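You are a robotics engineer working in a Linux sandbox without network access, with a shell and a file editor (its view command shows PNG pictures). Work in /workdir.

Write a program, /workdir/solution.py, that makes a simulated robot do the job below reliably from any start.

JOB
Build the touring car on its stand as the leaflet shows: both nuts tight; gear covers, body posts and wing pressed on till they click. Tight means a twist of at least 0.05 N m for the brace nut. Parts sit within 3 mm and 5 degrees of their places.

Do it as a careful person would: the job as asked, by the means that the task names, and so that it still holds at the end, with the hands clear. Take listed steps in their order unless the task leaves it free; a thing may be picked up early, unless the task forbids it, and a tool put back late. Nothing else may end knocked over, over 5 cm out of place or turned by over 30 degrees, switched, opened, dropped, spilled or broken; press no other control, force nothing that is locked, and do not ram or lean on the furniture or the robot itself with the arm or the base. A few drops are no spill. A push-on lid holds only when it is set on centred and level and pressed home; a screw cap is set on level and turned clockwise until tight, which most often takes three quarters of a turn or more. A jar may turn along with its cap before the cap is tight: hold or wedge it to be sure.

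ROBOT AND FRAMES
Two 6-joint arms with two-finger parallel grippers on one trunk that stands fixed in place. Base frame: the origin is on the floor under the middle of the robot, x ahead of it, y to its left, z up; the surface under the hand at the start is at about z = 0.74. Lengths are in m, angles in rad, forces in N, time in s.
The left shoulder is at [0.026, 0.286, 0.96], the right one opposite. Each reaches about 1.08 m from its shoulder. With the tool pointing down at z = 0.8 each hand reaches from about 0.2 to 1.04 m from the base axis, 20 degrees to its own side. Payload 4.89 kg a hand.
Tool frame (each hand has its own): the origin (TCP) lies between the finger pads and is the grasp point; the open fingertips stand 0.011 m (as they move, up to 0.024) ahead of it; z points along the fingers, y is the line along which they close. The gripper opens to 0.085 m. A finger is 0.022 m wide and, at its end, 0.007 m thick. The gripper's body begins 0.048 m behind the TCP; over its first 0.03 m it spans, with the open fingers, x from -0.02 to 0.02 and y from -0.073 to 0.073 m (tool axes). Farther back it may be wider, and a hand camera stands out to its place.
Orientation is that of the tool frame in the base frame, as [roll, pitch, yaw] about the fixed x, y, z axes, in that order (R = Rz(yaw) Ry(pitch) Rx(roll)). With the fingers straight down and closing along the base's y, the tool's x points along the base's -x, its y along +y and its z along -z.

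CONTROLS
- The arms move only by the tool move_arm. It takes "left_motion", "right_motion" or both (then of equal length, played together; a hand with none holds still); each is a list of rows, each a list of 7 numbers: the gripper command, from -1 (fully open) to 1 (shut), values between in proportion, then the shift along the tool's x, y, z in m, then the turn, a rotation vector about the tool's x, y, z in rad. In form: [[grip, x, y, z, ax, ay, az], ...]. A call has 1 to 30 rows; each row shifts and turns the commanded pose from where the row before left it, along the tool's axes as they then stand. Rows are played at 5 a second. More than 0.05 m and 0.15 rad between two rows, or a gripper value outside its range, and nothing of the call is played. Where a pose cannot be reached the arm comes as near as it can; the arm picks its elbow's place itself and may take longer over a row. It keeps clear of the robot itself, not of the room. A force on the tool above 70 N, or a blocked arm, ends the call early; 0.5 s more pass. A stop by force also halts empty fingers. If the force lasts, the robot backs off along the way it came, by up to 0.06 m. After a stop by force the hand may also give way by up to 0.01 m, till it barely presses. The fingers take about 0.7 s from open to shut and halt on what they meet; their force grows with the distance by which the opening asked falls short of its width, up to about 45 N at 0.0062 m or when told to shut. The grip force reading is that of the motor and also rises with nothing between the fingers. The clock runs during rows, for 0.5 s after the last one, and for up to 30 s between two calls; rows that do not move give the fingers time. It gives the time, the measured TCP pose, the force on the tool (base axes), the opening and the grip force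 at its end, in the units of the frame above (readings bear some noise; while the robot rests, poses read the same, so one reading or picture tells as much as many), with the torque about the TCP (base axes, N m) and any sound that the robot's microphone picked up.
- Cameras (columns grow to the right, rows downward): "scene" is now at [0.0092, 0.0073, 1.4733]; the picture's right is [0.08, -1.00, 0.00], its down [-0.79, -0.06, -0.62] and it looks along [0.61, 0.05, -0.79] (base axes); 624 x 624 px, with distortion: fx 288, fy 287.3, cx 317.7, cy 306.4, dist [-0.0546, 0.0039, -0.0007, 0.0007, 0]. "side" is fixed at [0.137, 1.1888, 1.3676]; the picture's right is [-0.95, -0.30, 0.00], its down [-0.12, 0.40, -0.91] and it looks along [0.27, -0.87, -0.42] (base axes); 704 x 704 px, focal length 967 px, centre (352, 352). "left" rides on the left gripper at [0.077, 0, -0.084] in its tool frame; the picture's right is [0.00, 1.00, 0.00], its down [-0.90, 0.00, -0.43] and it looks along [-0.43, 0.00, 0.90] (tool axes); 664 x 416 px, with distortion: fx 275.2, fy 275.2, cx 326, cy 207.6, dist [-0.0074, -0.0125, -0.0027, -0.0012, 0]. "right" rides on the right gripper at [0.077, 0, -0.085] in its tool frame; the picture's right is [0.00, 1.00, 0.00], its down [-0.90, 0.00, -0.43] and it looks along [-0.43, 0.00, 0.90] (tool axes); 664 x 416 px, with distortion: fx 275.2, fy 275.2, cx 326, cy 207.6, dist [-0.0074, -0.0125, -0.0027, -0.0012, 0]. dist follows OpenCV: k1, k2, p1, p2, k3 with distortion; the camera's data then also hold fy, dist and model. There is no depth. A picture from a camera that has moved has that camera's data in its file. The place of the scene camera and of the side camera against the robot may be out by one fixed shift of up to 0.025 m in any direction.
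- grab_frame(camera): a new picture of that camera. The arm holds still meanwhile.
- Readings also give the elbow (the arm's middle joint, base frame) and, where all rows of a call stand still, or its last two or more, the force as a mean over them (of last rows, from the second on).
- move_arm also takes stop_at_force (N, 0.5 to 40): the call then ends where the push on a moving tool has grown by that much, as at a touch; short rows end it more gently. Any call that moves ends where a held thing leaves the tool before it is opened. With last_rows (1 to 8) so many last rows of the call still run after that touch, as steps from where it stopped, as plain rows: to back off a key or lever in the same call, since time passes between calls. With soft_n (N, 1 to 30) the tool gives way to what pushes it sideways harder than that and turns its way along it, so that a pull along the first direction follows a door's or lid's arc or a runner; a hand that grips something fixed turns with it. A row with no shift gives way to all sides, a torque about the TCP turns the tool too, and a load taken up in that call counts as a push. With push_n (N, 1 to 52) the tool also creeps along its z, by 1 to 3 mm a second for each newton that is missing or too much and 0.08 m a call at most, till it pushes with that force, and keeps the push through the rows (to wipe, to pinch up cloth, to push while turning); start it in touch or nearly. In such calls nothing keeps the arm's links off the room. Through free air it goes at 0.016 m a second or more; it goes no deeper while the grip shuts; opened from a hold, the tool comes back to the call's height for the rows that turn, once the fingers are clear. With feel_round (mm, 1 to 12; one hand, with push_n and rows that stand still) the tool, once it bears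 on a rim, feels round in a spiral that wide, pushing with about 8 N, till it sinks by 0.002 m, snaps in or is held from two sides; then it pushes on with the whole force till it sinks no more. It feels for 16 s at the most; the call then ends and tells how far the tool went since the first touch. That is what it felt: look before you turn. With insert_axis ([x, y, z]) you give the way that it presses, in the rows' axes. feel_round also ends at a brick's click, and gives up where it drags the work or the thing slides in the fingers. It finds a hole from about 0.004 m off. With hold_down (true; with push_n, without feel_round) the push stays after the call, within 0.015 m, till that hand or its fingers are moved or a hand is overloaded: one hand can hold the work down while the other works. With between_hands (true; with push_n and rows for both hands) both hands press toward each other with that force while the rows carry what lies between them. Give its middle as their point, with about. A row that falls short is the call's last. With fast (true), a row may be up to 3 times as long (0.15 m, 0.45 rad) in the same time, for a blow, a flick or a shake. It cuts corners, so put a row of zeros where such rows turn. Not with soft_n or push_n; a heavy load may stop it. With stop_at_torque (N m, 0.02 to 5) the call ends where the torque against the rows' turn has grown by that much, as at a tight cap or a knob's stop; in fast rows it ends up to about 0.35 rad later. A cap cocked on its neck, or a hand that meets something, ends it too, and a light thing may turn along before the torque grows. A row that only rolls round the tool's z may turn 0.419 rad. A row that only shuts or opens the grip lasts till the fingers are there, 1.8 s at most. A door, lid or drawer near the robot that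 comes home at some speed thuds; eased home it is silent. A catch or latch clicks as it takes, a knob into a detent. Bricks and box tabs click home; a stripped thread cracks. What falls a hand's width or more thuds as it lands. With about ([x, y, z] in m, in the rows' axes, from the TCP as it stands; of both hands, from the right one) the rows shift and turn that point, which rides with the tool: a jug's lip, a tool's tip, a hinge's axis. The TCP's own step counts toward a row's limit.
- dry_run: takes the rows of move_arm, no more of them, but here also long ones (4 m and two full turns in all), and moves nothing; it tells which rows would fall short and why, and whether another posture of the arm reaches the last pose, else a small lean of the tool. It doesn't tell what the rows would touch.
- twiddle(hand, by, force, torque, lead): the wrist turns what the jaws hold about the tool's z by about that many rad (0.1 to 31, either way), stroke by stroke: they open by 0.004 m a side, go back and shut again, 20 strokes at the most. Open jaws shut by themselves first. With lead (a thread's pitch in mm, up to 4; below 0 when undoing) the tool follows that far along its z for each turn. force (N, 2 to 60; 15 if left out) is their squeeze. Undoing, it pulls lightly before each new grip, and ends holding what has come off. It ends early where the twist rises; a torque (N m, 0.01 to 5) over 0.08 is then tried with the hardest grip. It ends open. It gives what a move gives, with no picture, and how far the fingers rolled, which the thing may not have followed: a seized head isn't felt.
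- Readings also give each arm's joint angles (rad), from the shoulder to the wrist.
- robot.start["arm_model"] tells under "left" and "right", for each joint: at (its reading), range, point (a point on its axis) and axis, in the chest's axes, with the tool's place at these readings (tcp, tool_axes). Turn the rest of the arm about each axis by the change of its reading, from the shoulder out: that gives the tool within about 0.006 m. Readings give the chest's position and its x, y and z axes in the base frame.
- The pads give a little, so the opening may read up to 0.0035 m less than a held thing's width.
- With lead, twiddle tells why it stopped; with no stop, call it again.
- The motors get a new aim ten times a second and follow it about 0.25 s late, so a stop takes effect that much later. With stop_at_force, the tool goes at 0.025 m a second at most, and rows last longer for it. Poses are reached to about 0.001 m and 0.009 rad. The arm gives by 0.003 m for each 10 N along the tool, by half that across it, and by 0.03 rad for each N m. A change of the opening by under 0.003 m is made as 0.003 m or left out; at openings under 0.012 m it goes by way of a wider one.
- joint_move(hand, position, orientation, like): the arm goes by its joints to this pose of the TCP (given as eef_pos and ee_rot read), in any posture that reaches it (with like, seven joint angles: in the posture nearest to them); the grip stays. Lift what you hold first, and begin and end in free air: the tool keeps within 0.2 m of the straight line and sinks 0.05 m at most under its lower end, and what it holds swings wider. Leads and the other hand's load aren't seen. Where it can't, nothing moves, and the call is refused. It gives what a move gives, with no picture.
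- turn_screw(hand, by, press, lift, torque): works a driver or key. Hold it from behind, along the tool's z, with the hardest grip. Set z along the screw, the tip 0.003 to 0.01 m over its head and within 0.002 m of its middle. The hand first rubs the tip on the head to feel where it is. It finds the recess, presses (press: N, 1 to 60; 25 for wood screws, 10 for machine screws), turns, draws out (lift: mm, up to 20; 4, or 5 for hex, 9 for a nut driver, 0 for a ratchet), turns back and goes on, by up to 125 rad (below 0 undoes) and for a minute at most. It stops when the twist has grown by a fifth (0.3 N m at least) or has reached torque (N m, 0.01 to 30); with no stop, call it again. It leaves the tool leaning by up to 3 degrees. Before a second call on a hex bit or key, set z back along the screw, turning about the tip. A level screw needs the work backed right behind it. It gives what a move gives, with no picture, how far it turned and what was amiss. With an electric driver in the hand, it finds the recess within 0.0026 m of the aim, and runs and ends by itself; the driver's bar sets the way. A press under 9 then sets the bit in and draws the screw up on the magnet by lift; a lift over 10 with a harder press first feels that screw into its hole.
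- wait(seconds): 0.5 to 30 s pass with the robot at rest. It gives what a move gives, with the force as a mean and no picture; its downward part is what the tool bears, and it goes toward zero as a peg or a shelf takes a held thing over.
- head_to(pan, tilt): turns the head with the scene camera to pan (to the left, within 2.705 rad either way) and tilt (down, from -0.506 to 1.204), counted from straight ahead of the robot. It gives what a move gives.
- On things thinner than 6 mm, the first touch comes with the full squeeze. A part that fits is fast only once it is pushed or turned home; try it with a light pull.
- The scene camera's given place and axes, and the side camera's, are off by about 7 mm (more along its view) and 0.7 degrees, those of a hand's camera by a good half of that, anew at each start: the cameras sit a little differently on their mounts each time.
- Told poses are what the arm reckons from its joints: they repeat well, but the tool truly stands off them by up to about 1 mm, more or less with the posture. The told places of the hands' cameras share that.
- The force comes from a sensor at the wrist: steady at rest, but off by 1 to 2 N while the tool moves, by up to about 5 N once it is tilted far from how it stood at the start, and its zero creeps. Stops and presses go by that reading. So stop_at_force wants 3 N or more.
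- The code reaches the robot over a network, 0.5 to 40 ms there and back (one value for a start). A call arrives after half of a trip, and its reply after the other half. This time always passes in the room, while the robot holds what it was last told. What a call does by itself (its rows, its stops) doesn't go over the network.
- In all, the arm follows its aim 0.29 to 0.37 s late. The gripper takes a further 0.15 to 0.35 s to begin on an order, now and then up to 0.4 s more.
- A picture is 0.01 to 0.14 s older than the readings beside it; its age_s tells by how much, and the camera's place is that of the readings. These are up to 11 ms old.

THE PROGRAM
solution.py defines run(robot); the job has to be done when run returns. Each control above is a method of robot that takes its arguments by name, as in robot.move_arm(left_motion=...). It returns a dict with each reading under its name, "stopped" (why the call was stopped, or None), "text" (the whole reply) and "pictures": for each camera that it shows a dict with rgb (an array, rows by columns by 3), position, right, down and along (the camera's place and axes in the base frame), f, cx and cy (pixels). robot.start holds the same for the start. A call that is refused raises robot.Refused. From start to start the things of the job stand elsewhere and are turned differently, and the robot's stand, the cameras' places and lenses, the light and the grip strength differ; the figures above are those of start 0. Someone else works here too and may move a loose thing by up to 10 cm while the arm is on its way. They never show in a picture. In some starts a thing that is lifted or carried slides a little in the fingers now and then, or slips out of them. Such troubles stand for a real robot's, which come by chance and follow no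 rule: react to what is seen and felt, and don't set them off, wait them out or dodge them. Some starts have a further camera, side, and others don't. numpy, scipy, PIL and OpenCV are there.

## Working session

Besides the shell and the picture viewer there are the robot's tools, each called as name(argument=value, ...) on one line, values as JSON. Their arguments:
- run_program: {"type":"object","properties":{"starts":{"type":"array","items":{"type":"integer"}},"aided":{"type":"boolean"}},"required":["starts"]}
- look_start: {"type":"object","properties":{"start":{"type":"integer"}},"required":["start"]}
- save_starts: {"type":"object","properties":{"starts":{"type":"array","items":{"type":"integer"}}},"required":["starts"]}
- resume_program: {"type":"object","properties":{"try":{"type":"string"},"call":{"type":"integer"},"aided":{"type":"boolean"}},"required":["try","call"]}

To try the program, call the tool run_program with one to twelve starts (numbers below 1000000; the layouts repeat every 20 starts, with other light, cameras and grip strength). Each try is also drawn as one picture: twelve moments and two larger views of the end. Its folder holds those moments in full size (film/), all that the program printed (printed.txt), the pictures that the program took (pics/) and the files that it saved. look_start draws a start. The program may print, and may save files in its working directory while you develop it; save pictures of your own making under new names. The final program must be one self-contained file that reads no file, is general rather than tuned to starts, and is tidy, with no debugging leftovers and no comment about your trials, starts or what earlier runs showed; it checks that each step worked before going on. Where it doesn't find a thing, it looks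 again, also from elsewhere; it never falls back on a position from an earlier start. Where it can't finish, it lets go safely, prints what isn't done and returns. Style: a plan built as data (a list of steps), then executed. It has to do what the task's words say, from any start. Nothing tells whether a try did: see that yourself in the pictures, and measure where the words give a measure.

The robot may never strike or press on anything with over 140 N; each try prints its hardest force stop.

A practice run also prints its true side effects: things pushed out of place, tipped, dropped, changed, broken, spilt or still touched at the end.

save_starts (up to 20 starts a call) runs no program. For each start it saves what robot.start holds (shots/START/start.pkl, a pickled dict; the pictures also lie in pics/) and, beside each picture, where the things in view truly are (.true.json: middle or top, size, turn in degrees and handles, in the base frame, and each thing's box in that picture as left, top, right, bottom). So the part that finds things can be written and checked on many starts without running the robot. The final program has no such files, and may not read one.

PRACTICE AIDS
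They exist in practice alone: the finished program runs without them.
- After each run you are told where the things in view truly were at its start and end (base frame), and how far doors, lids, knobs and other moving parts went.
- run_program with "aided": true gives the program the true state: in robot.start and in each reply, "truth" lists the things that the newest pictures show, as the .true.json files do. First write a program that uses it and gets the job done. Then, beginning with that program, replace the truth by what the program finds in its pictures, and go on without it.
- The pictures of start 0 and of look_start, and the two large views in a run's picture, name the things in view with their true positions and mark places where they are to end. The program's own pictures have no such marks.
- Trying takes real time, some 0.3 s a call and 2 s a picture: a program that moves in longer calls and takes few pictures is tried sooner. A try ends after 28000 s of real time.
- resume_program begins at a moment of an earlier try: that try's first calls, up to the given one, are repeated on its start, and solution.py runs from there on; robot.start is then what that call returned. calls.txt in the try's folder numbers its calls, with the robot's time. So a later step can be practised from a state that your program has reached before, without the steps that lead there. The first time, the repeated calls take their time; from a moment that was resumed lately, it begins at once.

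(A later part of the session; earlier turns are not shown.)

```bash
cd /workdir && cat src/d_hand.py src/g_scout.py src/x_debug.py
```

```text
# ---------------------------------------------------------------------------
# The arms
# ---------------------------------------------------------------------------

DOWN = np.diag([-1.0, 1.0, -1.0])
OPEN = 85.0


class Trouble(Exception):
    """A step did not go as planned; tool is the pose that the hand should be wary of from now on, if any."""

    def __init__(self, message, tool=None):
        super().__init__(message)
        self.tool = tool


class Lost(Trouble):
    """Trying the step again would not help."""


@dataclass(eq=False)
class Load:
    """A held part, the grasp that it was taken with, and its pose in the tool's frame then and now."""
    part: Part
    grasp: 'Grasp'
    taken: np.ndarray
    pose: np.ndarray


class Hand:
    """One arm with its gripper and camera. Rows add up on the commanded pose, which is kept in aim."""

    WRIST, ASIDE, LINK, REACH, ROLL = 242, 134, 100, 800, 2.98

    def __init__(self, robot, side):
        self.robot, self.side = robot, side
        self.sign = 1 if side == 'left' else -1
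        start = robot.start
        self.base = (np.array(start['chest position']) + start['arm_model'][side]['point'][0]) * 1000
        self.read(start)
        self.aim = self.pose
        self.asked, self.load = OPEN, None
        self.home = pose_of((420, self.sign * 600, 1080), DOWN)
        self.told_mount = inverse(self.pose) @ told_pose(start['pictures'][side])
        self.mount, self.calibrated = self.told_mount, False
        self.mat_colour = None

    def read(self, reply):
        value = lambda name: np.array(reply[f'{self.side}_{name}'])
        self.pose = pose_of(value('eef_pos') * 1000, Rotation.from_euler('xyz', value('ee_rot')).as_matrix())
        self.opening = float(value('opening')) * 1000
        self.force = value('mean force' if f'{self.side}_mean force' in reply else 'ft_force')
        self.text = reply.get('text', '')

    def joints(self, position, along):
        """The frame of the wrist's joints: x runs back along the last but one, y outward along the one before."""
        centre = position - self.WRIST * along
        x, y, _ = centre - self.base
        bearing = math.atan2(y, x) + self.sign * math.asin(min(1, self.ASIDE / math.hypot(x, y)))
        leftward = np.array([-math.sin(bearing), math.cos(bearing), 0])
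        back = unit(cross(leftward, along))
        return pose_of(centre, np.array([back, self.sign * leftward, self.sign * cross(back, leftward)]).T)

    def wrist(self, position, along):
        """The tool's axes with the last joint at zero."""
        back = self.joints(position, along)[:3, 0]
        return np.array([back, cross(along, back), along]).T

    def posture(self, pose):
        """How far the arm is stretched, the height of its wrist and the angle of its last joint."""
        position, along = pose[:3, 3], pose[:3, 2]
        frame = self.wrist(position, along)
        joint = position - self.WRIST * along + self.LINK * frame[:, 0]
        stretch = math.sqrt(max(0, np.sum(np.square(joint - self.base)) - self.ASIDE ** 2))
        return stretch, joint[2], heading(frame.T @ pose[:3, :3])

    def reaches(self, pose, floor):
        """Whether the arm gets to the pose, with its wrist well above the floor and not far on the other's side."""
        stretch, height, roll = self.posture(pose)
        return 200 < stretch < self.REACH and height > floor + 122 and abs(roll) < self.ROLL and self.sign * pose[1, 3] > -330

    def strain(self, pose):
        """A cost for poses near the limits of the arm or on the other's side."""
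        stretch, _, roll = self.posture(pose)
        return 0.03 * max(0, stretch - self.REACH + 50) + max(0, abs(roll) - 2.2) + 0.005 * max(0, 60 - self.sign * pose[1, 3])

    def drawn_in(self, pose):
        """The pose, brought toward the shoulder as far as is needed to reach it."""
        while self.posture(pose)[0] > self.REACH + 5:
            pose = shifted(pose, 5 * unit(self.base - pose[:3, 3]) * [1, 1, 0])
        return pose

    def line(self, start, goal, step=40):
        """Poses along a straight line; the last joint turns the way that stays within its range."""
        way, tilt = goal[:3, 3] - start[:3, 3], rotvec(swing(start[:3, 2], goal[:3, 2]))
        roll, length = self.posture(start)[2], np.linalg.norm(way)
        spin = self.posture(goal)[2] - roll
        count = max(1, math.ceil(max(length / step, (abs(spin) + np.linalg.norm(tilt)) / 0.13 + length / 60)))
        while True:
            poses = []
            for t in np.arange(1, count + 1) / count:
                position = start[:3, 3] + t * way
                poses.append(pose_of(position, self.wrist(position, turn(tilt, t) @ start[:3, 2]) @ turn(Z, roll + t * spin)))
            if max(np.linalg.norm(offset(a, b)[3:]) for a, b in itertools.pairwise([start] + poses)) < 0.145:
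                return poses
            count += count // 4 + 1

    def rows(self, poses):
        rows = []
        for pose in poses:
            step = offset(self.aim, pose)
            rows.append([1 - 2 * self.asked / OPEN, *(step[:3] / 1000).tolist(), *step[3:].tolist()])
            self.aim = pose
        return rows

    def move(self, poses, **options):
        """One call of the arm; notices when the load is lost."""
        before = self.aim
        try:
            reply = self.robot.move_arm(**{f'{self.side}_motion': self.rows(poses)}, **options)
        except self.robot.Refused as refusal:
            self.aim = before
            raise Trouble(f'the {self.side} arm refused: {refusal}', poses[-1])
        self.read(reply)
        if (reply['stopped'] and options.get('stop_at_force') != 3 and 'feel_round' not in options) or 'heard' in self.text: note('   ', self.side, heard(reply), self.force)  #dbg
        if reply['stopped']:
            self.aim = self.pose
        if self.load and (self.opening < self.asked + 1 or 'left the tool' in self.text):
            part, self.load = self.load.part, None
            part.last_seen = self.pose[:3, 3]
            raise Trouble(f'the {part.kind.name} slipped out of the fingers')
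        return reply

    def play(self, poses, **options):
        """Runs through the poses; tells whether the arm was stopped on the way."""
        for first in range(0, len(poses), 30):
            reply = self.move(poses[first:first + 30], **options)
            error = offset(self.aim, self.pose)
            if reply['stopped']:
                return True
            if np.linalg.norm(error[:3]) < 1.2:
                self.aim = nudged(self.aim, 0.2 * error)
        return False

    def follow(self, poses, tolerance=5):
        """Moves through free air and comes to rest at the last pose, making up for the error that rows gather."""
        goal = poses[-1]
        for tries_left in (2, 1, 0):
            if self.play(poses + [goal]):
                break
            miss = np.linalg.norm(self.pose[:3, 3] - goal[:3, 3])
            if miss > 6: note('    short by', self.pose[:3, 3] - goal[:3, 3], self.posture(goal))  #dbg
            if miss < (2 if tries_left else tolerance):
                return
            self.aim = self.pose if miss < 15 else self.aim
            poses = self.line(self.aim, goal) + [goal]
        self.aim = self.pose
        raise Trouble(f'the {self.side} arm did not get where it was sent')

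    def go(self, goal):
        self.follow(self.line(self.aim, goal))

    def creep(self, goal, force, step=5, still=0):
        """Moves slowly to the goal and rests for so many rows; tells whether the push grew by that force on the way."""
        return self.play(self.line(self.aim, goal, step) + [goal] * still, stop_at_force=force)

    def corrected(self, goal):
        """The aim that brings the tool nearest to the goal; the arm goes in steps of 1 mm and half a degree."""
        shift, spin = goal[:3, 3] - self.pose[:3, 3], rotvec(goal @ inverse(self.pose)) / (0.5 * DEG)
        return pose_of(self.aim[:3, 3] + np.rint(shift), turn(np.rint(spin), 0.5 * DEG) @ self.aim[:3, :3])

    def settle(self, goal):
        if np.abs(offset(self.aim, aim := self.corrected(goal))).max() > 1e-6:
            self.creep(aim, 8)

    def feel(self, reach, push):
        """Feels round for the hole while pushing down, then stops pushing."""
        before = self.pose  #dbg
        self.move([self.aim] * 5, feel_round=reach, push_n=push, insert_axis=(-self.aim[2, :3]).tolist())
        note('    feel', reach, push, self.pose[:3, 3] - before[:3, 3], self.force, [l.split(':')[-1][:50] for l in self.text.split('\n') if 'first touch' in l or 'stopped' in l])  #dbg
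        self.aim = self.pose

    def grip(self, opening):
        self.asked = min(max(opening, 0), OPEN)
        self.play([self.aim] * 3)

    def twiddle(self, by, torque):
        """Screws the held nut down; gives how far the fingers rolled and whether the twist rose to the torque."""
        reply = self.robot.twiddle(hand=self.side, by=by, force=15, torque=torque, lead=0.7)
        self.read(reply)
        self.aim, self.asked = self.pose, self.opening
        return abs(reply['fingers rolled']), 'torque' in (reply['stopped'] or '')

    def look(self):
        return View(self.robot.grab_frame(camera=self.side)['pictures'][self.side], self)

    def arm(self, pose):
        """The shapes behind the fingers with the tool at that pose."""
        return [(WRIST_SHAPE, pose), (JOINTS_SHAPE, self.joints(pose[:3, 3], pose[:3, 2]))]

    def held(self, pose):
        return [(self.load.part.kind.shape, pose @ self.load.pose)] if self.load else []

    def body(self, pose):
        return self.arm(pose) + [(gripper_shape(round(self.asked)), pose)] + self.held(pose)

    def view_pose(self, target, bearing, slant, distance):
        """The tool pose that has the target in the clear part of the picture, seen from the given distance
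        along a ray that is slanted from straight down toward the bearing."""
        ray = turn(Z, bearing) @ turn(Y, -slant) @ np.c_[Y, X, -Z]
        return pose_of(target - distance * ray[:, 2], ray @ turn(X, -15 * DEG)) @ inverse(self.mount)

    def leaned(self, pose, pivot):
        """The pose, then the same leaned ever farther about the pivot, the way that lengthens the reach."""
        axis = unit(np.cross(pivot - self.base, Z))
        return [pose_of(pivot, turn(axis, lean * DEG)) @ shifted(pose, -pivot) for lean in range(0, 45, 6)]
# ---------------------------------------------------------------------------
# Getting about the bench and looking at it
# ---------------------------------------------------------------------------

MAT_HEIGHT = 748
LOOKOUTS = [(730, 0, 0), (680, 100, -25), (680, -100, 25), (800, 0, 20), (600, 0, -20)]  # x, y, bearing
CALIBRATION_VIEWS = [(0, -10, 40), (0, 40, 40), (-90, 38, 0), (-90, -5, 0), (90, -5, 0), (90, 38, 0)]  # bearing, slant, y
SURVEY_SPOTS = [(30, 110), (-90, 110), (-210, 110), (-210, 320), (-90, 320), (30, 320)]  # from the chassis


class Scout:
    """Moves the hands over the bench, one at a time, and keeps track of what lies there."""

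    def __init__(self, robot):
        self.hands = [Hand(robot, side) for side in ('left', 'right')]
        self.bench = None

    def clearance(self, hand, poses, limit):
        things = self.bench.obstacles()
        return min(gap(shape, at, things, limit) for pose in poses for shape, at in hand.body(pose))

    def overhead(self, hand, pose):
        """The pose, drawn back by the freest way till hand and load are higher than everything on the mat."""
        rise = highest(self.bench.things()) + 12 - lowest(hand.body(pose))
        if rise < 2:
            return pose
        ways = [Z] if lean(pose) < 5 * DEG else [Z, (Z + pose[:3, 2] / pose[2, 2]) / 2, pose[:3, 2] / pose[2, 2]]
        if len(ways) > 1:
            rises = np.arange(6, rise, 12).tolist() + [rise]
            ways.sort(key=lambda way: -self.clearance(hand, [shifted(pose, up * way) for up in rises], 3))
        return shifted(pose, rise * ways[0])

    def rise(self, hand):
        if (top := self.overhead(hand, hand.aim)) is not hand.aim:
            hand.follow(hand.line(hand.aim, top), tolerance=30)

    def cross_over(self, hand, goal):
        """Moves a raised hand to the goal, by a detour toward the robot if the room is in the way."""
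        for back, up in sorted(itertools.product((0, 70, 140, 210), (0, 25, 50)), key=sum):
            turns = [hand.drawn_in(shifted(end, (-back, 0, up))) for end in (hand.aim, goal)]
            stops = [hand.aim, *turns, goal] if back + up else [hand.aim, goal]
            poses = [pose for a, b in itertools.pairwise(stops) for pose in hand.line(a, b)]
            if self.clearance(hand, poses[1:-1] or poses, 6) > min(5, self.clearance(hand, [hand.aim, goal], 6) - 0.5):
                return hand.follow(poses, tolerance=5)
        raise Trouble(f'the {hand.side} hand has no free way')

    def park(self, hand):
        if np.linalg.norm(hand.aim[:3, 3] - hand.home[:3, 3]) > 20:
            self.rise(hand)
            self.cross_over(hand, hand.home)

    def travel(self, hand, goal, opening=None, alone=True):
        """Brings the hand up, across and down to the goal; if alone, the other hand gets out of the way first."""
        for other in self.hands if alone else ():
            if other is not hand:
                self.park(other)
        self.rise(hand)
        if opening is not None and abs(opening - hand.asked) > 1:
            hand.grip(opening)
        top = self.overhead(hand, goal)
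        self.cross_over(hand, hand.drawn_in(top))
        if np.linalg.norm(hand.aim[:3, 3] - goal[:3, 3]) > 1 and hand.creep(goal, 8, still=1):
            raise Trouble(f'the {hand.side} hand met something on its way down', goal)

    def outlook(self, hand, target, bearing, slant, distance):
        """A pose for a view of the target that the arm reaches with room to spare, or None."""
        for pose in hand.leaned(hand.view_pose(target, bearing * DEG, slant * DEG, distance), target):
            if hand.reaches(pose, self.bench.mat[2, 3]):
                body = hand.arm(pose) + [(gripper_shape(round(OPEN)), pose)]
                free = all(gap(*shape, self.bench.obstacles(), 16) > 15 for shape in body)
                return pose if free and not self.bench.wariness(pose) else None
        return None

    def look_from(self, hand, poses):
        views = []
        for pose in poses:
            if pose is not None:
                self.travel(hand, pose, OPEN)
                views.append(hand.look())
        return views

    def measure_up(self, hand):
        """Calibrates the hand's camera on the chassis; tells whether the chassis truly is there."""
        centre = self.bench.car[:3, 3]
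        views = self.look_from(hand, [self.outlook(hand, centre + (0, hand.sign * y, 25), bearing, slant, 200)
                                      for bearing, slant, y in CALIBRATION_VIEWS])
        if len(views) < 3:
            return False
        hand.mat_colour = mat_colour(views, self.bench.mat)
        car, disagreement = calibrate(hand, views, self.bench.car)
        agreement = fit(CHASSIS, car, views, (1, 1, 1, 0.01, 0.01, 0.01))[1].mean()
        note('calibrated', hand.side, car[:3, 3], offset(hand.told_mount, hand.mount)[:3], disagreement, agreement)  #dbg
        keep('cal', views, [(CHASSIS, car)])  #dbg
        if disagreement > 2.5 or agreement < 0.3:
            return False
        self.bench, hand.calibrated = Bench(car), True
        return True

    def find_chassis(self):
        left, right = self.hands
        right.go(right.home)
        for x, y, bearing in LOOKOUTS:
            pose = left.view_pose(np.array([x, y, MAT_HEIGHT]), bearing * DEG, 25 * DEG, 450)
            self.travel(left, pose) if self.bench else left.go(pose)
            view = left.look()
            left.mat_colour = mat_colour([view], pose_of((x, y, MAT_HEIGHT), turn(Z, -90 * DEG)))
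            car, agreement = spot_chassis(view, MAT_HEIGHT)
            note('chassis', agreement, car is not None and car[:3, 3], car is not None and heading(car) / DEG)  #dbg
            if agreement > 0.34:
                self.bench = Bench(car)
                if all(self.measure_up(hand) for hand in self.hands):
                    return
        raise Trouble('the chassis is not to be found')

    def survey(self, bearing, slant):
        """Pictures of the whole bench."""
        views = []
        for hand in sorted(self.hands, key=lambda hand: hand.aim is hand.home or hand.sign * hand.aim[1, 3] > 550):
            targets = [self.bench.mat[:3, 3] + (x, hand.sign * y, 0) for x, y in SURVEY_SPOTS]
            views += self.look_from(hand, [self.outlook(hand, target, hand.sign * bearing, slant, 265) for target in targets])
        return views

    def review(self, views, first=None, levels=(0,)):
        """Forgets loose parts that the views don't show where they were, and looks for all that are missing."""
        bench = self.bench
        for part in bench.parts:
            if part.pose is not None and not part.fitted:
                place, things = moved(part.pose, part.kind.shape.middle), bench.things(but=part)
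                chosen = best_views(views, place, things, 2)
                if len(chosen) > 1 and Likeness(part.kind.shape, part.kind.key, chosen, things, place)(part.pose) < 0.2:
                    note('  forget', part.kind.name)  #dbg
                    part.pose, part.last_seen = None, place
        for raised, kind in itertools.product(levels, KINDS.values()):
            missing = sorted((p for p in bench.parts if p.kind is kind and p.pose is None), key=lambda p: p is not first)
            if missing and (not raised or first in missing):
                for part, (score, pose) in zip(missing, search(kind, views, bench, bench.things(), len(missing), raised)):
                    note('  found', kind.name, score, where(bench, kind, pose), raised)  #dbg
                    if score > LIKELY:
                        part.pose = pose
        keep('review', views, bench.things())  #dbg

    def take_stock(self):
        """Finds the chassis, then the parts."""
        self.find_chassis()
        bench, views = self.bench, self.survey(0, 10)
        bench.mat = fit(FIXTURES, bench.mat, views, (2, 2, 0.5, 1e-4, 1e-4, 0.01), [(CHASSIS, bench.car)])[0]
        self.review(views)

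    def hunt(self, part):
        """Finds a missing part: round the place where it was last, else anywhere on the bench."""
        if part.last_seen is not None:
            target = np.r_[part.last_seen[:2], self.bench.mat[2, 3]]
            hand = self.hands[int(target[1] < 0)]
            poses = [self.outlook(hand, target, *way, 270) for way in ((-70, 35), (0, 0), (70, 35), (0, 35))]
            self.review(self.look_from(hand, poses), part, (0, 24, 44, 62))
        for bearing, slant in ((0, 10), (60, 32), (-60, 32)):
            if part.pose is None:
                self.review(self.survey(bearing, slant), part, (0, 24, 44, 62))
        if part.pose is None:
            raise Lost(f'the {part.kind.name} is not to be found')

    def close_views(self, shape, pose, things, hand=None):
        """Two near pictures that show the shape well from different sides."""
        target, points = moved(pose, shape.middle), moved(pose, shape.points[::len(shape.points) // 40 + 1])
        long = pose[:3, np.argmax(shape.high - shape.low)]
        hand, options = hand or self.hands[int(target[1] < 0)], []
        near = [(other, inverse(at)) for other, at in things
                if np.linalg.norm(moved(at, other.middle) - target) < other.radius + shape.radius + 100]
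        for bearing, slant in itertools.product(range(-180, 180, 30), (-18, 10, 38)):
            if (tool := self.outlook(hand, target, bearing, slant, max(175, 1.5 * shape.radius))) is not None:
                eye = (tool @ hand.mount)[:3, 3]
                hidden = sum(other.hides(moved(to, eye), moved(to, points)) for other, to in near) > 0
                ray = unit(target - eye)
                worth = 1 - np.mean(hidden) - 0.25 * abs(long @ ray) * (shape.radius > 60)
                options.append((tool, worth, ray - 0.6 * long * (long @ ray), hand.posture(tool)[2]))
        now = hand.posture(hand.aim)[2]
        pair = max(itertools.permutations(options, 2), default=options, key=lambda two: (
            two[0][1] * two[1][1] * min(np.linalg.norm(two[0][2] - two[1][2]), 0.7)
            + 0.02 * two[0][1] - 0.012 * (abs(two[0][3] - now) + abs(two[1][3] - two[0][3]) + abs(two[1][3]))))
        return self.look_from(hand, [option[0] for option in pair])

    def locate(self, part):
        """Measures the pose of a loose part from near by."""
        kind = part.kind
        for _ in range(4):
            if part.pose is None:
                self.hunt(part)
            things, expected = self.bench.things(but=part), part.pose
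            views = self.close_views(kind.shape, expected, things)
            score, part.pose = search(kind, views, self.bench, things, expected=expected)[0] if views else (0, expected)
            note('  located', kind.name, score, where(self.bench, kind, part.pose), misfit(kind, part.pose, expected))  #dbg
            keep('locate ' + kind.name, views, [(kind.shape, part.pose), (kind.shape, expected)])  #dbg
            if score < LIKELY:
                part.pose, part.last_seen = None, expected[:3, 3]
            elif misfit(kind, part.pose, expected)[0] < 15:
                return
        raise Trouble(f'the {kind.name} is not to be made out')
import pickle, time, copy
STATE = dict(clock=0, calls=0, log=[], file=None, builder=None, truth={})
def fmt(v):
    if isinstance(v, (float, np.floating)): return f'{v:.2f}' if abs(v) < 10 else f'{v:.1f}'
    if isinstance(v, np.ndarray): return '[' + ' '.join(f'{x:.1f}' for x in v.ravel()) + ']'
    if isinstance(v, (list, tuple)): return '(' + ' '.join(fmt(x) for x in v) + ')'
    return str(v)
def note(*a):
    if STATE['file']: print(f"{STATE['calls']:4d} {STATE['clock']:5.0f}", *map(fmt, a), file=STATE['file'], flush=True)
def heard(reply): return [l for l in reply['text'].split('\n') if 'heard' in l or 'stopped' in l]
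def where(bench, kind, pose):
    p = inverse(bench.mat) @ pose
    return moved(p, kind.shape.middle), round(angle_between(p[:3, 2], Z) / DEG), round(heading(p) / DEG)
def slid(kind, tool, a, b):
    a, b = inverse(tool) @ a, inverse(tool) @ b
    return moved(b, kind.shape.middle) - moved(a, kind.shape.middle), rotvec(b @ inverse(a))[1] / DEG
def describe(m):
    g = m.grasp.tool; tip = g[:3, 3] + g[:3, 2] * tip_reach(m.grasp.width)
    return (f"{m.hand.side} {'aside' if m.aside else 'seat'} c{m.grasp.cost:.1f} w{m.grasp.width:.0f}+{m.opening - m.grasp.width:.0f}/{m.release - m.grasp.width:.0f}"
            f" tip{fmt(tip)} lean {lean(m.pose @ g) / DEG:.0f}/{lean(m.target @ g) / DEG:.0f} pull {np.linalg.norm(m.pull):.0f}")
def shape_name(shape):
    return 'CHASSIS' if shape is CHASSIS else 'FIXTURES' if shape is FIXTURES else [n for n, s in SHAPES.items() if s is shape][0]
def keep(tag, views, items):
    b = STATE['builder']
    if b is None: return
    if len(STATE['log']) % 10 == 9: store(False)
    STATE['log'].append(dict(tag=tag, call=STATE['calls'], views=[v.info for v in views], items=[(shape_name(s), p) for s, p in items],
        car=b.bench.car, mat=b.bench.mat, parts=[(p.kind.name, p.pose, p.fitted) for p in b.bench.parts],
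        hands={h.side: dict(mount=h.mount, told_mount=h.told_mount, mat_colour=h.mat_colour, pose=h.pose, asked=h.asked) for h in b.hands}))
def store(say=True):
    pickle.dump(dict(log=STATE['log'], truth=STATE['truth'], start={k: v for k, v in STATE['start'].items()}), open('log.pkl', 'wb'))
    if say: note('cpu', time.process_time(), 'real', time.time() - STATE['t0'])
def watch(robot, builder):
    STATE.update(file=open('notes.txt', 'w'), builder=builder, start=robot.start, t0=time.time())
    class Spy:
        start, Refused = robot.start, robot.Refused
        def __getattr__(self, name):
            def call(**k):
                r = getattr(robot, name)(**k); STATE['calls'] += 1; STATE['clock'] = r.get('clock', STATE['clock'])
                if name == 'grab_frame' and 'truth' in r: STATE['truth'][STATE['calls']] = r['truth']
                return r
            return call
    for h in builder.hands: h.robot = Spy()
    old = View.__init__
    def init(self, picture, hand):
        old(self, picture, hand)
        self.info = dict(call=STATE['calls'], side=hand.side, opening=hand.opening, picture={k: v for k, v in picture.items() if k != 'rgb'})
    View.__init__ = init
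    import builtins
    def tee(*a, **k):
        builtins.print(*a, **k)
        if 'file' not in k: note('!!', *a)
    globals()['print'] = tee
def last_look(builder):
    try:
        c = builder.bench.car[:3, 3] + 50 * Z; h = builder.hands[0]
        keep('end', builder.look_from(h, [builder.outlook(h, c, b, s, 250) for b, s in ((0, 45), (0, 0), (-60, 45))]), builder.bench.things())
        builder.park(h)
    except Exception as e:
        note('last look failed', repr(e))
    finally:
        store()
```

```bash
cd /workdir && cat tmp/exp2.py; ls runs | tail -30; grep -h "snap\|press" runs/019_*/notes.txt | grep snap | head -50 | cut -c1-250; grep -c "seated" runs/019_*/notes.txt
```

```text
def run(robot):
    builder = Builder(robot); watch(robot, builder)
    try:
        builder.take_stock()
        experiment(builder)
    except Trouble as e:
        note('trouble', e)
    finally:
        store()
    builder.leave()


def experiment(builder):
    bench = builder.bench
    seats = {s.name: s for st in PLAN for s in st.seats}
    wing = [p for p in bench.parts if p.kind.name == 'wing'][0]
    part = [p for p in bench.parts if p.kind.name == 'bumper'][0]
    first = int(bench.car[0, 3] * 100) % 4
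    variants = [(8, 9), (8, 4), (3.5, 4), (17, 4)]
    seat = seats['bumper']
    for n in range(4):
        squeeze, tip = variants[(first + n) % 4]
        hand = None
        try:
            for _ in range(3):
                builder.locate(part)
                P = Planner(bench, builder.hands, part)
                on_car = part.pose[2, 3] > bench.mat[2, 3] + 15
                P2 = copy.copy(P)
                P2.options = [(3, part.pose, Grasp(pose_of((-1.5, sy * (30 if tip == 9 else 33.5), tip + tip_reach(25)), DOWN @ turn(Z, math.pi / 2)), 25, 3)) for sy in (1, -1)]
                move = not on_car and P2.to_seat(seat, False)
                if move: break
                move = P.aside(); note('  move', describe(move)); builder.take(part, move, False); builder.lay_down(move.hand, move.target, move.release)
            else:
                continue
            hand = move.hand
            grip = hand.grip
            hand.grip = lambda o: grip(25 - squeeze if o == 17 else o)
            note('VARIANT', squeeze, tip, describe(move))
            builder.take(part, move, False)
            builder.insert(hand, seat, move.target)
            builder.loosen(part, move.target, seat)
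            builder.let_go(hand, move.release)
            r = hand.robot.grab_frame(camera=hand.side)
            for t in r['truth']:
                if 'bumper' in t['name']: note('   RESULT', squeeze, tip, np.array(t['centre']) * 1000 - moved(bench.car @ move.target, part.kind.shape.middle), t['tilt'], t['yaw'])
        except Trouble as e:
            note('trouble', e)
            for h in builder.hands: h.__dict__.pop('grip', None); builder.recover(h)
        for h in builder.hands: h.__dict__.pop('grip', None)
    # wing: drop it from a height
    builder.locate(wing)
    move = Planner(bench, builder.hands, wing).aside(); note('  move', describe(move)); builder.take(wing, move, False)
    hand = move.hand
    tilt = (20, 20, -20, 30)[first]
    target = shifted(move.target, 16 * Z) @ pose_of(rot=turn(Y, tilt * DEG))
    builder.travel(hand, target @ inverse(hand.load.pose))
    builder.let_go(hand, move.release); wing.pose = move.target
    note('TOPPLED', tilt)
    builder.carry_out(Step('wing', [seats['wing']]))
    note('WING DONE')
016_start119
017_start7
017_start8
018_start1
018_start7
018_start8
019_start202
019_start203
019_start205
019_start208
019_start210
019_start211
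019_start212
019_start213
019_start214
019_start215
019_start217
019_start218
020_start300
020_start301
020_start303
020_start304
020_start305
020_start306
020_start307
020_start308
020_start309
020_start310
020_start316
020_start319
 702  1683     press (([632.8 190.3 831.1] [-2.3 1.1 22.6]) ([633.4 -11.9 832.0] [-2.7 -2.1 22.2])) (heard: snap, snap)
 916  2104     press (([634.8 220.3 869.3] [-1.3 0.0 12.7]) ([629.6 -41.9 870.1] [-0.8 -0.6 12.0])) (heard: snap, snap)
 494  1320     press (([683.4 -8.5 831.0] [-1.7 2.0 21.4]) ([681.5 -208.0 831.5] [-3.0 -2.7 21.9])) (heard: snap, snap)
 691  1723     press (([683.3 22.6 869.2] [-1.6 1.8 16.1]) ([684.5 -239.1 869.5] [-1.0 -1.6 17.6])) (heard: snap, snap)
 739  1821     press (([683.4 -12.9 837.0] [-1.1 1.7 17.4]) ([684.0 -259.0 853.4] [-0.7 -0.2 15.9])) (heard: snap)
 508  1331     press (([732.9 140.7 831.4] [-1.7 1.0 20.6]) ([731.2 -60.3 830.2] [-2.1 0.5 20.6])) (heard: snap, snap)
 705  1742     press (([734.7 172.5 869.5] [-2.2 -0.2 15.2]) ([732.0 -88.6 868.1] [-1.3 -1.0 15.9])) (heard: snap, snap)
 756  1843     press (([732.8 137.1 837.2] [-2.1 -1.7 21.6]) ([731.5 -107.6 852.1] [-1.4 -0.0 20.6])) (heard: snap)
 597  1564     press (([781.9 39.2 831.2] [-1.7 1.5 19.2]) ([782.5 -159.5 831.5] [-1.5 0.1 21.0])) (heard: snap, snap)
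 768  1922     press (([783.1 72.2 869.4] [-1.5 0.3 14.7]) ([782.8 -190.1 869.4] [-0.7 -0.8 16.1])) (heard: snap, snap)
 817  2022     press (([782.6 36.2 837.6] [-0.9 -1.1 15.5]) ([782.8 -208.9 853.5] [-1.1 -0.2 16.7])) (heard: snap)
 551  1391     press (([784.3 140.9 831.1] [-2.3 1.9 19.8]) ([782.5 -59.3 831.6] [-2.9 -1.1 19.4])) (heard: snap, snap)
 722  1728     press (([782.8 169.2 869.3] [-1.0 0.4 15.0]) ([781.8 -90.9 869.3] [-1.8 0.5 15.0])) (heard: snap, snap)
 773  1830     press (([781.6 134.1 837.2] [-0.8 0.9 21.5]) ([783.1 -110.6 853.5] [-5.5 0.2 20.5])) (heard: snap)
 550  1428     press (([631.5 90.9 831.8] [-2.9 3.1 23.5]) ([632.3 -107.7 831.4] [-2.6 -2.3 21.5])) (heard: snap, snap)
 748  1819     press (([630.8 121.7 870.0] [-0.7 1.2 12.8]) ([634.1 -139.9 869.5] [-0.7 -0.2 12.4])) (heard: snap, snap)
 798  1914     press (([633.0 85.2 838.1] [-1.6 2.7 19.1]) ([633.9 -159.7 853.6] [-0.2 -0.2 16.9])) (heard: snap)
 618  1546     press (([731.7 140.7 830.4] [-1.0 0.6 21.5]) ([731.4 -58.8 831.5] [-1.1 1.3 20.0])) (heard: snap, snap)
 794  1908     press (([731.5 171.4 868.5] [-0.4 1.8 15.7]) ([734.5 -88.9 869.4] [-0.6 -1.2 15.5])) (heard: snap, snap)
 843  2006     press (([732.6 136.7 836.3] [-0.8 2.2 18.8]) ([733.5 -107.2 853.4] [-2.3 1.1 16.4])) (heard: snap)
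 787  1911     press (([732.6 -6.5 831.8] [-2.5 3.4 20.8]) ([733.2 -206.3 830.6] [-3.4 -0.2 22.4])) (heard: snap, snap)
1083  2508     press (([732.7 22.6 869.5] [-0.3 2.2 14.7]) ([731.1 -238.3 868.7] [-2.5 -0.3 16.8])) (heard: snap, snap)
 651  1660     press (([785.1 90.4 831.1] [-0.8 2.1 19.1]) ([781.1 -108.9 831.3] [-2.3 -1.6 19.3])) (heard: snap, snap)
 524  1376     press (([734.2 139.6 831.1] [-4.1 0.2 20.4]) ([732.7 -59.7 830.6] [-1.9 -2.0 20.2])) (heard: snap, snap)
 716  1782     press (([734.4 171.4 869.3] [-1.5 0.3 16.0]) ([734.9 -89.5 868.5] [-0.6 -1.1 14.5])) (heard: snap, snap)
 766  1882     press (([731.7 135.0 837.3] [-1.9 0.4 16.9]) ([734.4 -109.1 852.4] [-0.2 0.4 15.4])) (heard: snap)
 562  1432     press (([632.8 189.5 831.3] [-3.0 -1.0 25.4]) ([631.3 -9.8 830.9] [-1.1 -0.1 22.2])) (heard: snap, snap)
 732  1773     press (([633.8 221.5 869.6] [-0.1 0.4 14.6]) ([632.2 -38.5 870.1] [-0.1 -0.4 13.9])) (heard: snap)
 733  1774     press (([634.1 221.5 869.5] [-2.3 0.7 19.1]) ([631.9 -38.4 869.1] [-0.8 -1.0 17.0])) (heard: snap)
runs/019_start202/notes.txt:14
runs/019_start203/notes.txt:0
runs/019_start205/notes.txt:16
runs/019_start208/notes.txt:16
runs/019_start210/notes.txt:16
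runs/019_start211/notes.txt:16
runs/019_start212/notes.txt:16
runs/019_start213/notes.txt:16
runs/019_start214/notes.txt:15
runs/019_start215/notes.txt:11
runs/019_start217/notes.txt:16
runs/019_start218/notes.txt:14
```

```bash
cd /workdir && for s in 202 205 208 210 211 212 213 214 217 218; do echo "== $s"; grep -m1 "found wing" runs/019_start$s/notes.txt | cut -c1-150; awk '/ wing \(/{f=1} / bumper \(/{f=0} f' runs/019_start$s/notes.txt | grep "located\|move \|!!\|gripped\|down\|felt" | head -14 | cut -c1-170; done
```

```text
== 202
  54   105   found wing 0.68 ([404.0 -161.6 9.6] 2 164) 0
 928  2128   located wing 0.72 ([403.9 -160.8 9.4] 2 164) (0.78 0.00)
 928  2128   move right seat c3.1 w30+12/8 tip[6.0 -22.0 22.0] lean 2/0 pull 0
 936  2149     gripped 30.0 of 30 off [0.2 -0.2 0.0] [-0.2 0.0 0.2] [-0.7 0.5 0.1]
 940  2157 !! Trying again: the wing slipped out of the fingers.
 957  2192   located wing 0.67 ([261.1 -95.5 17.4] 92 79) (0.36 0.03)
 957  2192   move right aside c7.4 w19+12/10 tip[-7.7 0.0 2.6] lean 47/45 pull 0
 965  2209     gripped 18.8 of 18.6 off [-0.0 0.2 0.3] [-0.1 -0.2 -0.1] [-0.8 0.2 0.1]
 985  2250   located wing 0.71 ([16.1 -207.4 9.9] 62 2) (18.2 1.08)
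 993  2268   located wing 0.68 ([16.0 -207.2 10.2] 62 2) (0.37 0.00)
 993  2268   move left aside c7.4 w19+12/10 tip[-7.7 0.0 2.6] lean 17/45 pull 0
1002  2285     gripped 18.8 of 18.6 off [0.0 -0.0 0.3] [-0.2 0.1 -0.1] [-0.2 0.8 -0.9]
1021  2321   located wing 0.69 ([15.2 -206.1 10.5] 61 5) (16.1 1.07)
1029  2334   located wing 0.68 ([14.8 -205.5 10.5] 62 6) (0.67 0.01)
1029  2334   move left aside c7.4 w19+12/10 tip[-7.7 0.0 2.6] lean 17/45 pull 0
== 205
  54   104   found wing 0.76 ([232.3 -127.1 18.5] 0 90) 0
 701  1745   located wing 0.77 ([232.2 -127.1 18.4] 0 90) (0.20 0.00)
 701  1745   move right seat c3.1 w30+12/8 tip[6.0 22.0 22.0] lean 0/0 pull 0
 710  1765     gripped 30.0 of 30 off [-0.1 -0.1 0.4] [0.2 -0.0 0.2] [0.6 -0.4 -0.2]
 718  1777     down 8.62 off [-0.2 -0.2 0.2] [-1.3 0.1] [0.0 -0.2 0.7]
 719  1781     felt 0.24 off [-0.7 0.3 0.8] [-1.6 -0.3]
== 208
  54   103   found wing 0.71 ([231.9 -126.9 17.8] 0 90) 0
 717  1768   located wing 0.78 ([230.9 -127.4 17.7] 3 90) (1.19 0.06)
 717  1768   move right seat c3.1 w30+12/8 tip[6.0 22.0 22.0] lean 3/0 pull 0
 726  1787     gripped 30.0 of 30 off [0.1 -0.2 -0.2] [0.1 -0.1 -0.1] [-0.6 0.4 0.7]
 734  1799     down 10.5 off [0.0 -0.3 0.2] [-0.0 0.5] [-0.2 0.7 0.9]
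 735  1805     felt 0.11 off [-1.6 1.1 0.7] [-3.5 0.2]
== 210
  54   102   found wing 0.70 ([231.7 -125.6 18.1] 0 90) 0
 780  1948   located wing 0.80 ([231.0 -126.2 18.7] 0 90) (1.07 0.00)
 780  1948   move right seat c3.1 w30+12/8 tip[6.0 22.0 22.0] lean 0/0 pull 0
 788  1968     gripped 30.1 of 30 off [-0.0 -0.4 -0.0] [0.2 0.2 0.1] [-0.2 -0.6 1.7]
 796  1980     down 9.37 off [-0.0 -0.2 -0.1] [-0.0 0.4] [-0.5 0.1 1.2]
 797  1984     felt -0.04 off [-0.1 0.1 -0.1] [-1.1 0.5]
== 211
  54   102   found wing 0.73 ([418.9 -67.7 10.8] 2 168) 0
 734  1754   located wing 0.76 ([418.8 -67.3 10.3] 3 168) (0.57 0.02)
 734  1754   move right seat c3.1 w30+12/8 tip[6.0 -22.0 22.0] lean 3/0 pull 0
 743  1772     gripped 30.0 of 30 off [-0.1 -0.6 -0.2] [0.2 0.1 0.2] [-2.1 1.6 1.3]
 751  1786     down 10.4 off [0.1 0.2 -0.1] [-1.0 0.3] [-2.3 2.1 1.0]
 752  1791     felt 1.68 off [0.4 0.7 -0.8] [-2.2 0.6]
== 212
  54   102   found wing 0.72 ([265.5 -132.8 18.3] 0 -99) 0
 760  1843   located wing 0.83 ([265.5 -131.8 17.7] 0 -99) (1.22 0.00)
 760  1843   move right seat c3.1 w30+12/8 tip[6.0 22.0 22.0] lean 0/0 pull 0
 769  1863     gripped 30.0 of 30 off [0.4 0.2 0.4] [-0.1 -0.0 -0.1] [0.5 -0.3 -1.0]
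 777  1875     down 8.45 off [-0.1 -0.2 0.2] [-0.7 0.1] [0.0 0.3 -0.5]
 778  1878     felt -0.03 off [-0.1 0.4 0.1] [-1.1 0.5]
== 213
  54   103   found wing 0.71 ([220.4 -123.3 18.5] 0 -81) 0
 806  1936   located wing 0.76 ([220.4 -123.1 18.4] 0 -81) (0.29 0.01)
 806  1936   move right seat c3.1 w30+12/8 tip[6.0 22.0 22.0] lean 0/0 pull 0
 814  1954     gripped 30.1 of 30 off [-0.1 0.5 -0.3] [-0.1 -0.1 0.2] [-0.3 0.8 0.6]
 822  1966     down 8.37 off [-0.0 0.2 -0.0] [-0.4 -0.1] [0.5 2.0 0.9]
 823  1969     felt -0.31 off [-0.0 0.8 0.0] [-0.8 0.5]
== 214
  54    99   found wing 0.73 ([422.3 -103.4 11.1] 0 -94) 0
1095  2532   located wing 0.75 ([422.0 -102.7 10.4] 3 -93) (1.05 0.06)
1095  2532   move right seat c3.1 w30+12/8 tip[6.0 22.0 22.0] lean 3/0 pull 0
1104  2551     gripped 29.9 of 30 off [-0.5 0.1 -0.3] [-0.1 0.2 -0.2] [-1.1 -0.9 1.0]
1112  2563     down 11.7 off [-0.0 -0.2 0.1] [0.6 0.7] [-0.9 -1.2 1.0]
1113  2571     felt -5.83 off [1.3 1.2 -2.3] [5.1 -3.6]
1122  2585 !! Trying again: the wing is not in its seat.
1138  2621   located wing 0.71 ([201.9 42.9 17.4] 92 -152) (1.18 0.03)
1138  2621   move right aside c7.4 w19+12/10 tip[-7.7 0.0 2.6] lean 47/45 pull 0
1147  2637     gripped 18.7 of 18.6 off [-0.3 -0.5 0.3] [0.1 0.1 0.2] [0.7 -1.2 2.3]
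1168  2676   located wing 0.65 ([0.3 -222.1 11.0] 56 12) (16.2 0.98)
1176  2691   located wing 0.68 ([-0.9 -222.4 10.6] 61 12) (1.27 0.09)
1176  2691   move right aside c7.4 w19+12/10 tip[-7.7 0.0 2.6] lean 16/45 pull 0
1185  2707     gripped 18.7 of 18.6 off [0.5 0.0 0.1] [-0.0 -0.2 -0.1] [-0.3 -1.1 1.1]
1204  2740   located wing 0.69 ([1.0 -221.6 10.5] 59 11) (17.2 1.04)
== 217
  54   104   found wing 0.68 ([232.3 -125.9 18.3] 0 90) 0
 728  1808   located wing 0.75 ([231.7 -127.5 18.5] 3 90) (1.67 0.06)
 728  1808   move right seat c3.1 w30+12/8 tip[6.0 22.0 22.0] lean 3/0 pull 0
 737  1827     gripped 30.0 of 30 off [-0.5 0.0 0.5] [0.1 0.1 -0.0] [1.1 0.3 -0.1]
 745  1839     down 11.4 off [-0.2 -0.1 -0.1] [-0.0 0.4] [1.0 0.1 0.5]
 746  1845     felt 1.41 off [-1.4 0.5 0.5] [-2.8 0.3]
== 218
  54   105   found wing 0.75 ([231.6 -128.0 18.1] 3 90) 0
 745  1799   located wing 0.80 ([231.4 -127.6 17.9] 4 90) (0.52 0.02)
 745  1799   move right seat c3.1 w30+12/8 tip[6.0 22.0 22.0] lean 4/0 pull 0
 754  1819     gripped 30.0 of 30 off [-0.7 -0.4 -0.6] [0.1 0.3 -0.2] [0.1 -0.4 0.7]
 762  1830     down 11.5 off [-0.2 -0.2 0.0] [-0.9 -0.2] [0.4 0.0 0.7]
 763  1835     felt 2.48 off [-0.3 0.9 0.6] [-2.2 -0.1]
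 767  1838     down 11.4 off [-0.2 -0.1 -0.1] [-1.2 -0.3] [0.4 0.6 0.8]
 768  1842     felt 3.63 off [-0.3 0.4 0.6] [-1.6 -0.4]
 772  1846     down 12.6 off [-0.5 0.1 0.3] [-0.6 -0.2] [0.9 0.5 0.8]
 773  1850     felt 4.28 off [-0.9 0.9 0.4] [-1.1 -0.1]
 774  1851 !! Trying again: the wing does not go into its seat.
 794  1891   located wing 0.70 ([19.8 -204.7 11.7] 60 6) (21.1 1.04)
 802  1904   located wing 0.70 ([19.1 -204.6 11.5] 62 8) (0.67 0.04)
 802  1904   move left aside c7.4 w19+12/10 tip[-7.7 0.0 2.6] lean 17/45 pull 0
 811  1922     gripped 18.8 of 18.6 off [0.2 -0.2 -0.1] [-0.2 -0.0 -0.0] [0.7 -0.5 2.2]
```

```bash
cd /workdir && grep -h "!!" runs/019_*/notes.txt | sed 's/^ *[0-9]* *[0-9]* //' | sort | uniq -c | sort -rn; echo; for s in 202 203 205 208 210 211 212 213 214 215 217 218; do echo "== $s"; grep "!!" runs/019_start$s/notes.txt | head -12| cut -c1-120; done
```

```text
      9 !! Trying again: the left arm did not get where it was sent.
      8 !! Trying again: the fingers met something at the wing.
      7 !! The car is built.
      5 !! Trying again: the right arm did not get where it was sent.
      4 !! Trying again: the bumper does not go into its seat.
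      3 !! Trying again: the post is no longer where it was.
      3 !! Trying again: the nut is no longer where it was.
      3 !! Trying again: the deck does not go into its seat.
      3 !! Stopped: it has failed too often. Not done: wing, bumper.
      2 !! Trying again: the servo does not go into its seat.
      2 !! Trying again: the right hand met something on its way down.
      2 !! Trying again: the cover does not go into its seat.
      2 !! Trying again: the axle slipped out of the fingers.
      1 !! Trying again: the wing slipped out of the fingers.
      1 !! Trying again: the wing is not in its seat.
      1 !! Trying again: the wing does not go into its seat.
      1 !! Trying again: the shaft slipped out of the fingers.
      1 !! Trying again: the post slipped out of the fingers.
      1 !! Trying again: the nut slipped out of the fingers.
      1 !! Trying again: the motor does not go into its seat.
      1 !! Trying again: the fingers did not close well on the post.
      1 !! Trying again: the cover slipped out of the fingers.
      1 !! Trying again: the control is no longer where it was.
      1 !! Trying again: the battery does not go into its seat.
      1 !! The hands could not be taken clear: there is no place to lay the deck down.
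      1 !! Stopped: there is no place to lay the deck down. Not done: top deck, body posts, wing, bumper.
      1 !! Stopped: the chassis is not to be found. Not done: battery, battery brace, brace nuts, speed control, steering servo, receiver, motor, axles, drive shaft, gear covers, top deck, body posts, wing, bumper.

== 202
  87   210 !! Trying again: the battery does not go into its seat.
 176   379 !! Trying again: the nut is no longer where it was.
 203   428 !! Trying again: the nut slipped out of the fingers.
 318   953 !! Trying again: the left arm did not get where it was sent.
 524  1333 !! Trying again: the axle slipped out of the fingers.
 645  1570 !! Trying again: the right hand met something on its way down.
 738  1753 !! Trying again: the deck does not go into its seat.
 940  2157 !! Trying again: the wing slipped out of the fingers.
1036  2349 !! Trying again: the fingers met something at the wing.
1052  2382 !! Trying again: the fingers met something at the wing.
1097  2469 !! Trying again: the fingers met something at the wing.
1184  2643 !! Trying again: the fingers met something at the wing.
== 203
  11    20 !! Stopped: the chassis is not to be found. Not done: battery, battery brace, brace nuts, speed control, stee
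== 205
 794  1943 !! The car is built.
== 208
 289   920 !! Trying again: the right arm did not get where it was sent.
 798  1925 !! The car is built.
== 210
 258   865 !! Trying again: the servo does not go into its seat.
 364  1101 !! Trying again: the motor does not go into its seat.
 368  1109 !! Trying again: the right arm did not get where it was sent.
 861  2110 !! The car is built.
== 211
  82   201 !! Trying again: the left arm did not get where it was sent.
 158   345 !! Trying again: the nut is no longer where it was.
 817  1926 !! Trying again: the bumper does not go into its seat.
 867  2015 !! The car is built.
== 212
 206   717 !! Trying again: the control is no longer where it was.
 312   959 !! Trying again: the left arm did not get where it was sent.
 694  1724 !! Trying again: the right arm did not get where it was sent.
 848  2011 !! The car is built.
== 213
  90   218 !! Trying again: the left arm did not get where it was sent.
 187   419 !! Trying again: the nut is no longer where it was.
 886  2087 !! The car is built.
== 214
 268   865 !! Trying again: the servo does not go into its seat.
 394  1098 !! Trying again: the axle slipped out of the fingers.
 487  1286 !! Trying again: the shaft slipped out of the fingers.
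 572  1450 !! Trying again: the cover slipped out of the fingers.
 616  1563 !! Trying again: the cover does not go into its seat.
 662  1685 !! Trying again: the cover does not go into its seat.
 824  1994 !! Trying again: the deck does not go into its seat.
 879  2126 !! Trying again: the left arm did not get where it was sent.
 979  2306 !! Trying again: the post is no longer where it was.
 993  2336 !! Trying again: the post is no longer where it was.
1007  2365 !! Trying again: the post is no longer where it was.
1028  2408 !! Trying again: the post slipped out of the fingers.
== 215
 423  1213 !! Trying again: the left arm did not get where it was sent.
 460  1277 !! Trying again: the right arm did not get where it was sent.
 593  1539 !! Trying again: the right hand met something on its way down.
 687  1737 !! Trying again: the deck does not go into its seat.
 688  1739 !! Stopped: there is no place to lay the deck down. Not done: top deck, body posts, wing, bumper.
 689  1743 !! The hands could not be taken clear: there is no place to lay the deck down.
== 217
 418  1180 !! Trying again: the right arm did not get where it was sent.
 558  1467 !! Trying again: the left arm did not get where it was sent.
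 640  1639 !! Trying again: the fingers did not close well on the post.
 837  2032 !! Trying again: the bumper does not go into its seat.
 887  2128 !! Trying again: the bumper does not go into its seat.
 937  2228 !! Trying again: the bumper does not go into its seat.
 989  2328 !! The car is built.
== 218
 259   840 !! Trying again: the left arm did not get where it was sent.
 614  1552 !! Trying again: the left arm did not get where it was sent.
 774  1851 !! Trying again: the wing does not go into its seat.
 912  2107 !! Trying again: the fingers met something at the wing.
1150  2591 !! Trying again: the fingers met something at the wing.
1150  2591 !! Stopped: it has failed too often. Not done: wing, bumper.
```

```bash
cd /workdir && grep -h -B3 "did not get where" runs/019_*/notes.txt | cut -c1-170 | head -50; echo ----; grep -h -B2 "did not get where" runs/020_*/notes.txt | cut -c1-170 | head -20
```

```text
 311   942     felt -0.56 off [0.2 -1.1 0.2] [-1.3 0.4]
 317   952     short by [-2.1 -1.2 -4.6] (621.5 1088.3 -1.00)
 318   953     short by [-2.2 -1.2 -4.6] (621.5 1088.3 -1.00)
 318   953 !! Trying again: the left arm did not get where it was sent.
--
 286   908 motor (30 27.1 41.6)
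 288   918     short by [-4.0 2.3 2.2] (669.0 1106.2 -0.46)
 289   920     short by [-4.0 2.3 2.2] (669.0 1106.2 -0.46)
 289   920 !! Trying again: the right arm did not get where it was sent.
--
 364  1101 !! Trying again: the motor does not go into its seat.
 367  1107     short by [1.0 3.0 -3.9] (562.2 1112.3 0.50)
 368  1109     short by [1.1 3.0 -3.9] (562.2 1112.3 0.50)
 368  1109 !! Trying again: the right arm did not get where it was sent.
--
  75   188     felt -1.45 off [-0.1 0.5 -0.1] [-0.1 -0.7]
  81   199     short by [-1.6 -1.1 -5.6] (783.6 1107.9 -0.19)
  82   201     short by [-1.6 -1.0 -5.5] (783.6 1107.9 -0.19)
  82   201 !! Trying again: the left arm did not get where it was sent.
--
 310   952 motor (30 27.1 41.6)
 311   958     short by [6.6 1.0 -1.7] (457.2 1322.0 0.80)
 312   959     short by [6.6 1.0 -1.5] (457.2 1322.0 0.80)
 312   959 !! Trying again: the left arm did not get where it was sent.
--
 691  1715     load ([0.6 0.0 0.0] -0.00) 0.54 89
 693  1722     short by [1.8 -2.3 -4.4] (550.5 1126.7 1.80)
 694  1724     short by [1.8 -2.4 -4.4] (550.5 1126.7 1.80)
 694  1724 !! Trying again: the right arm did not get where it was sent.
--
  88   211 brace (14 -35 41)
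  89   216     short by [1.2 2.2 -4.8] (622.7 1109.7 -0.11)
  90   218     short by [1.2 2.2 -4.6] (622.7 1109.7 -0.11)
  90   218 !! Trying again: the left arm did not get where it was sent.
--
 877  2119 post (-131 0 64.5)
 878  2124     short by [5.8 2.9 -2.8] (233.8 1018.4 -0.09)
 879  2126     short by [5.9 2.8 -2.8] (233.8 1018.4 -0.09)
 879  2126 !! Trying again: the left arm did not get where it was sent.
--
 416  1199     felt -3.25 off [0.3 0.7 -3.1] [0.1 -0.3]
 422  1211     short by [0.9 -0.9 -4.9] (799.4 1087.1 1.03)
 423  1213     short by [1.0 -0.8 -4.9] (799.4 1087.1 1.03)
 423  1213 !! Trying again: the left arm did not get where it was sent.
--
 457  1265 axle (100 0 41.6)
 459  1276     short by [-5.1 0.3 -2.5] (711.8 1079.6 -1.23)
 460  1277     short by [-5.1 0.2 -2.6] (711.8 1079.6 -1.23)
 460  1277 !! Trying again: the right arm did not get where it was sent.
--
----
```

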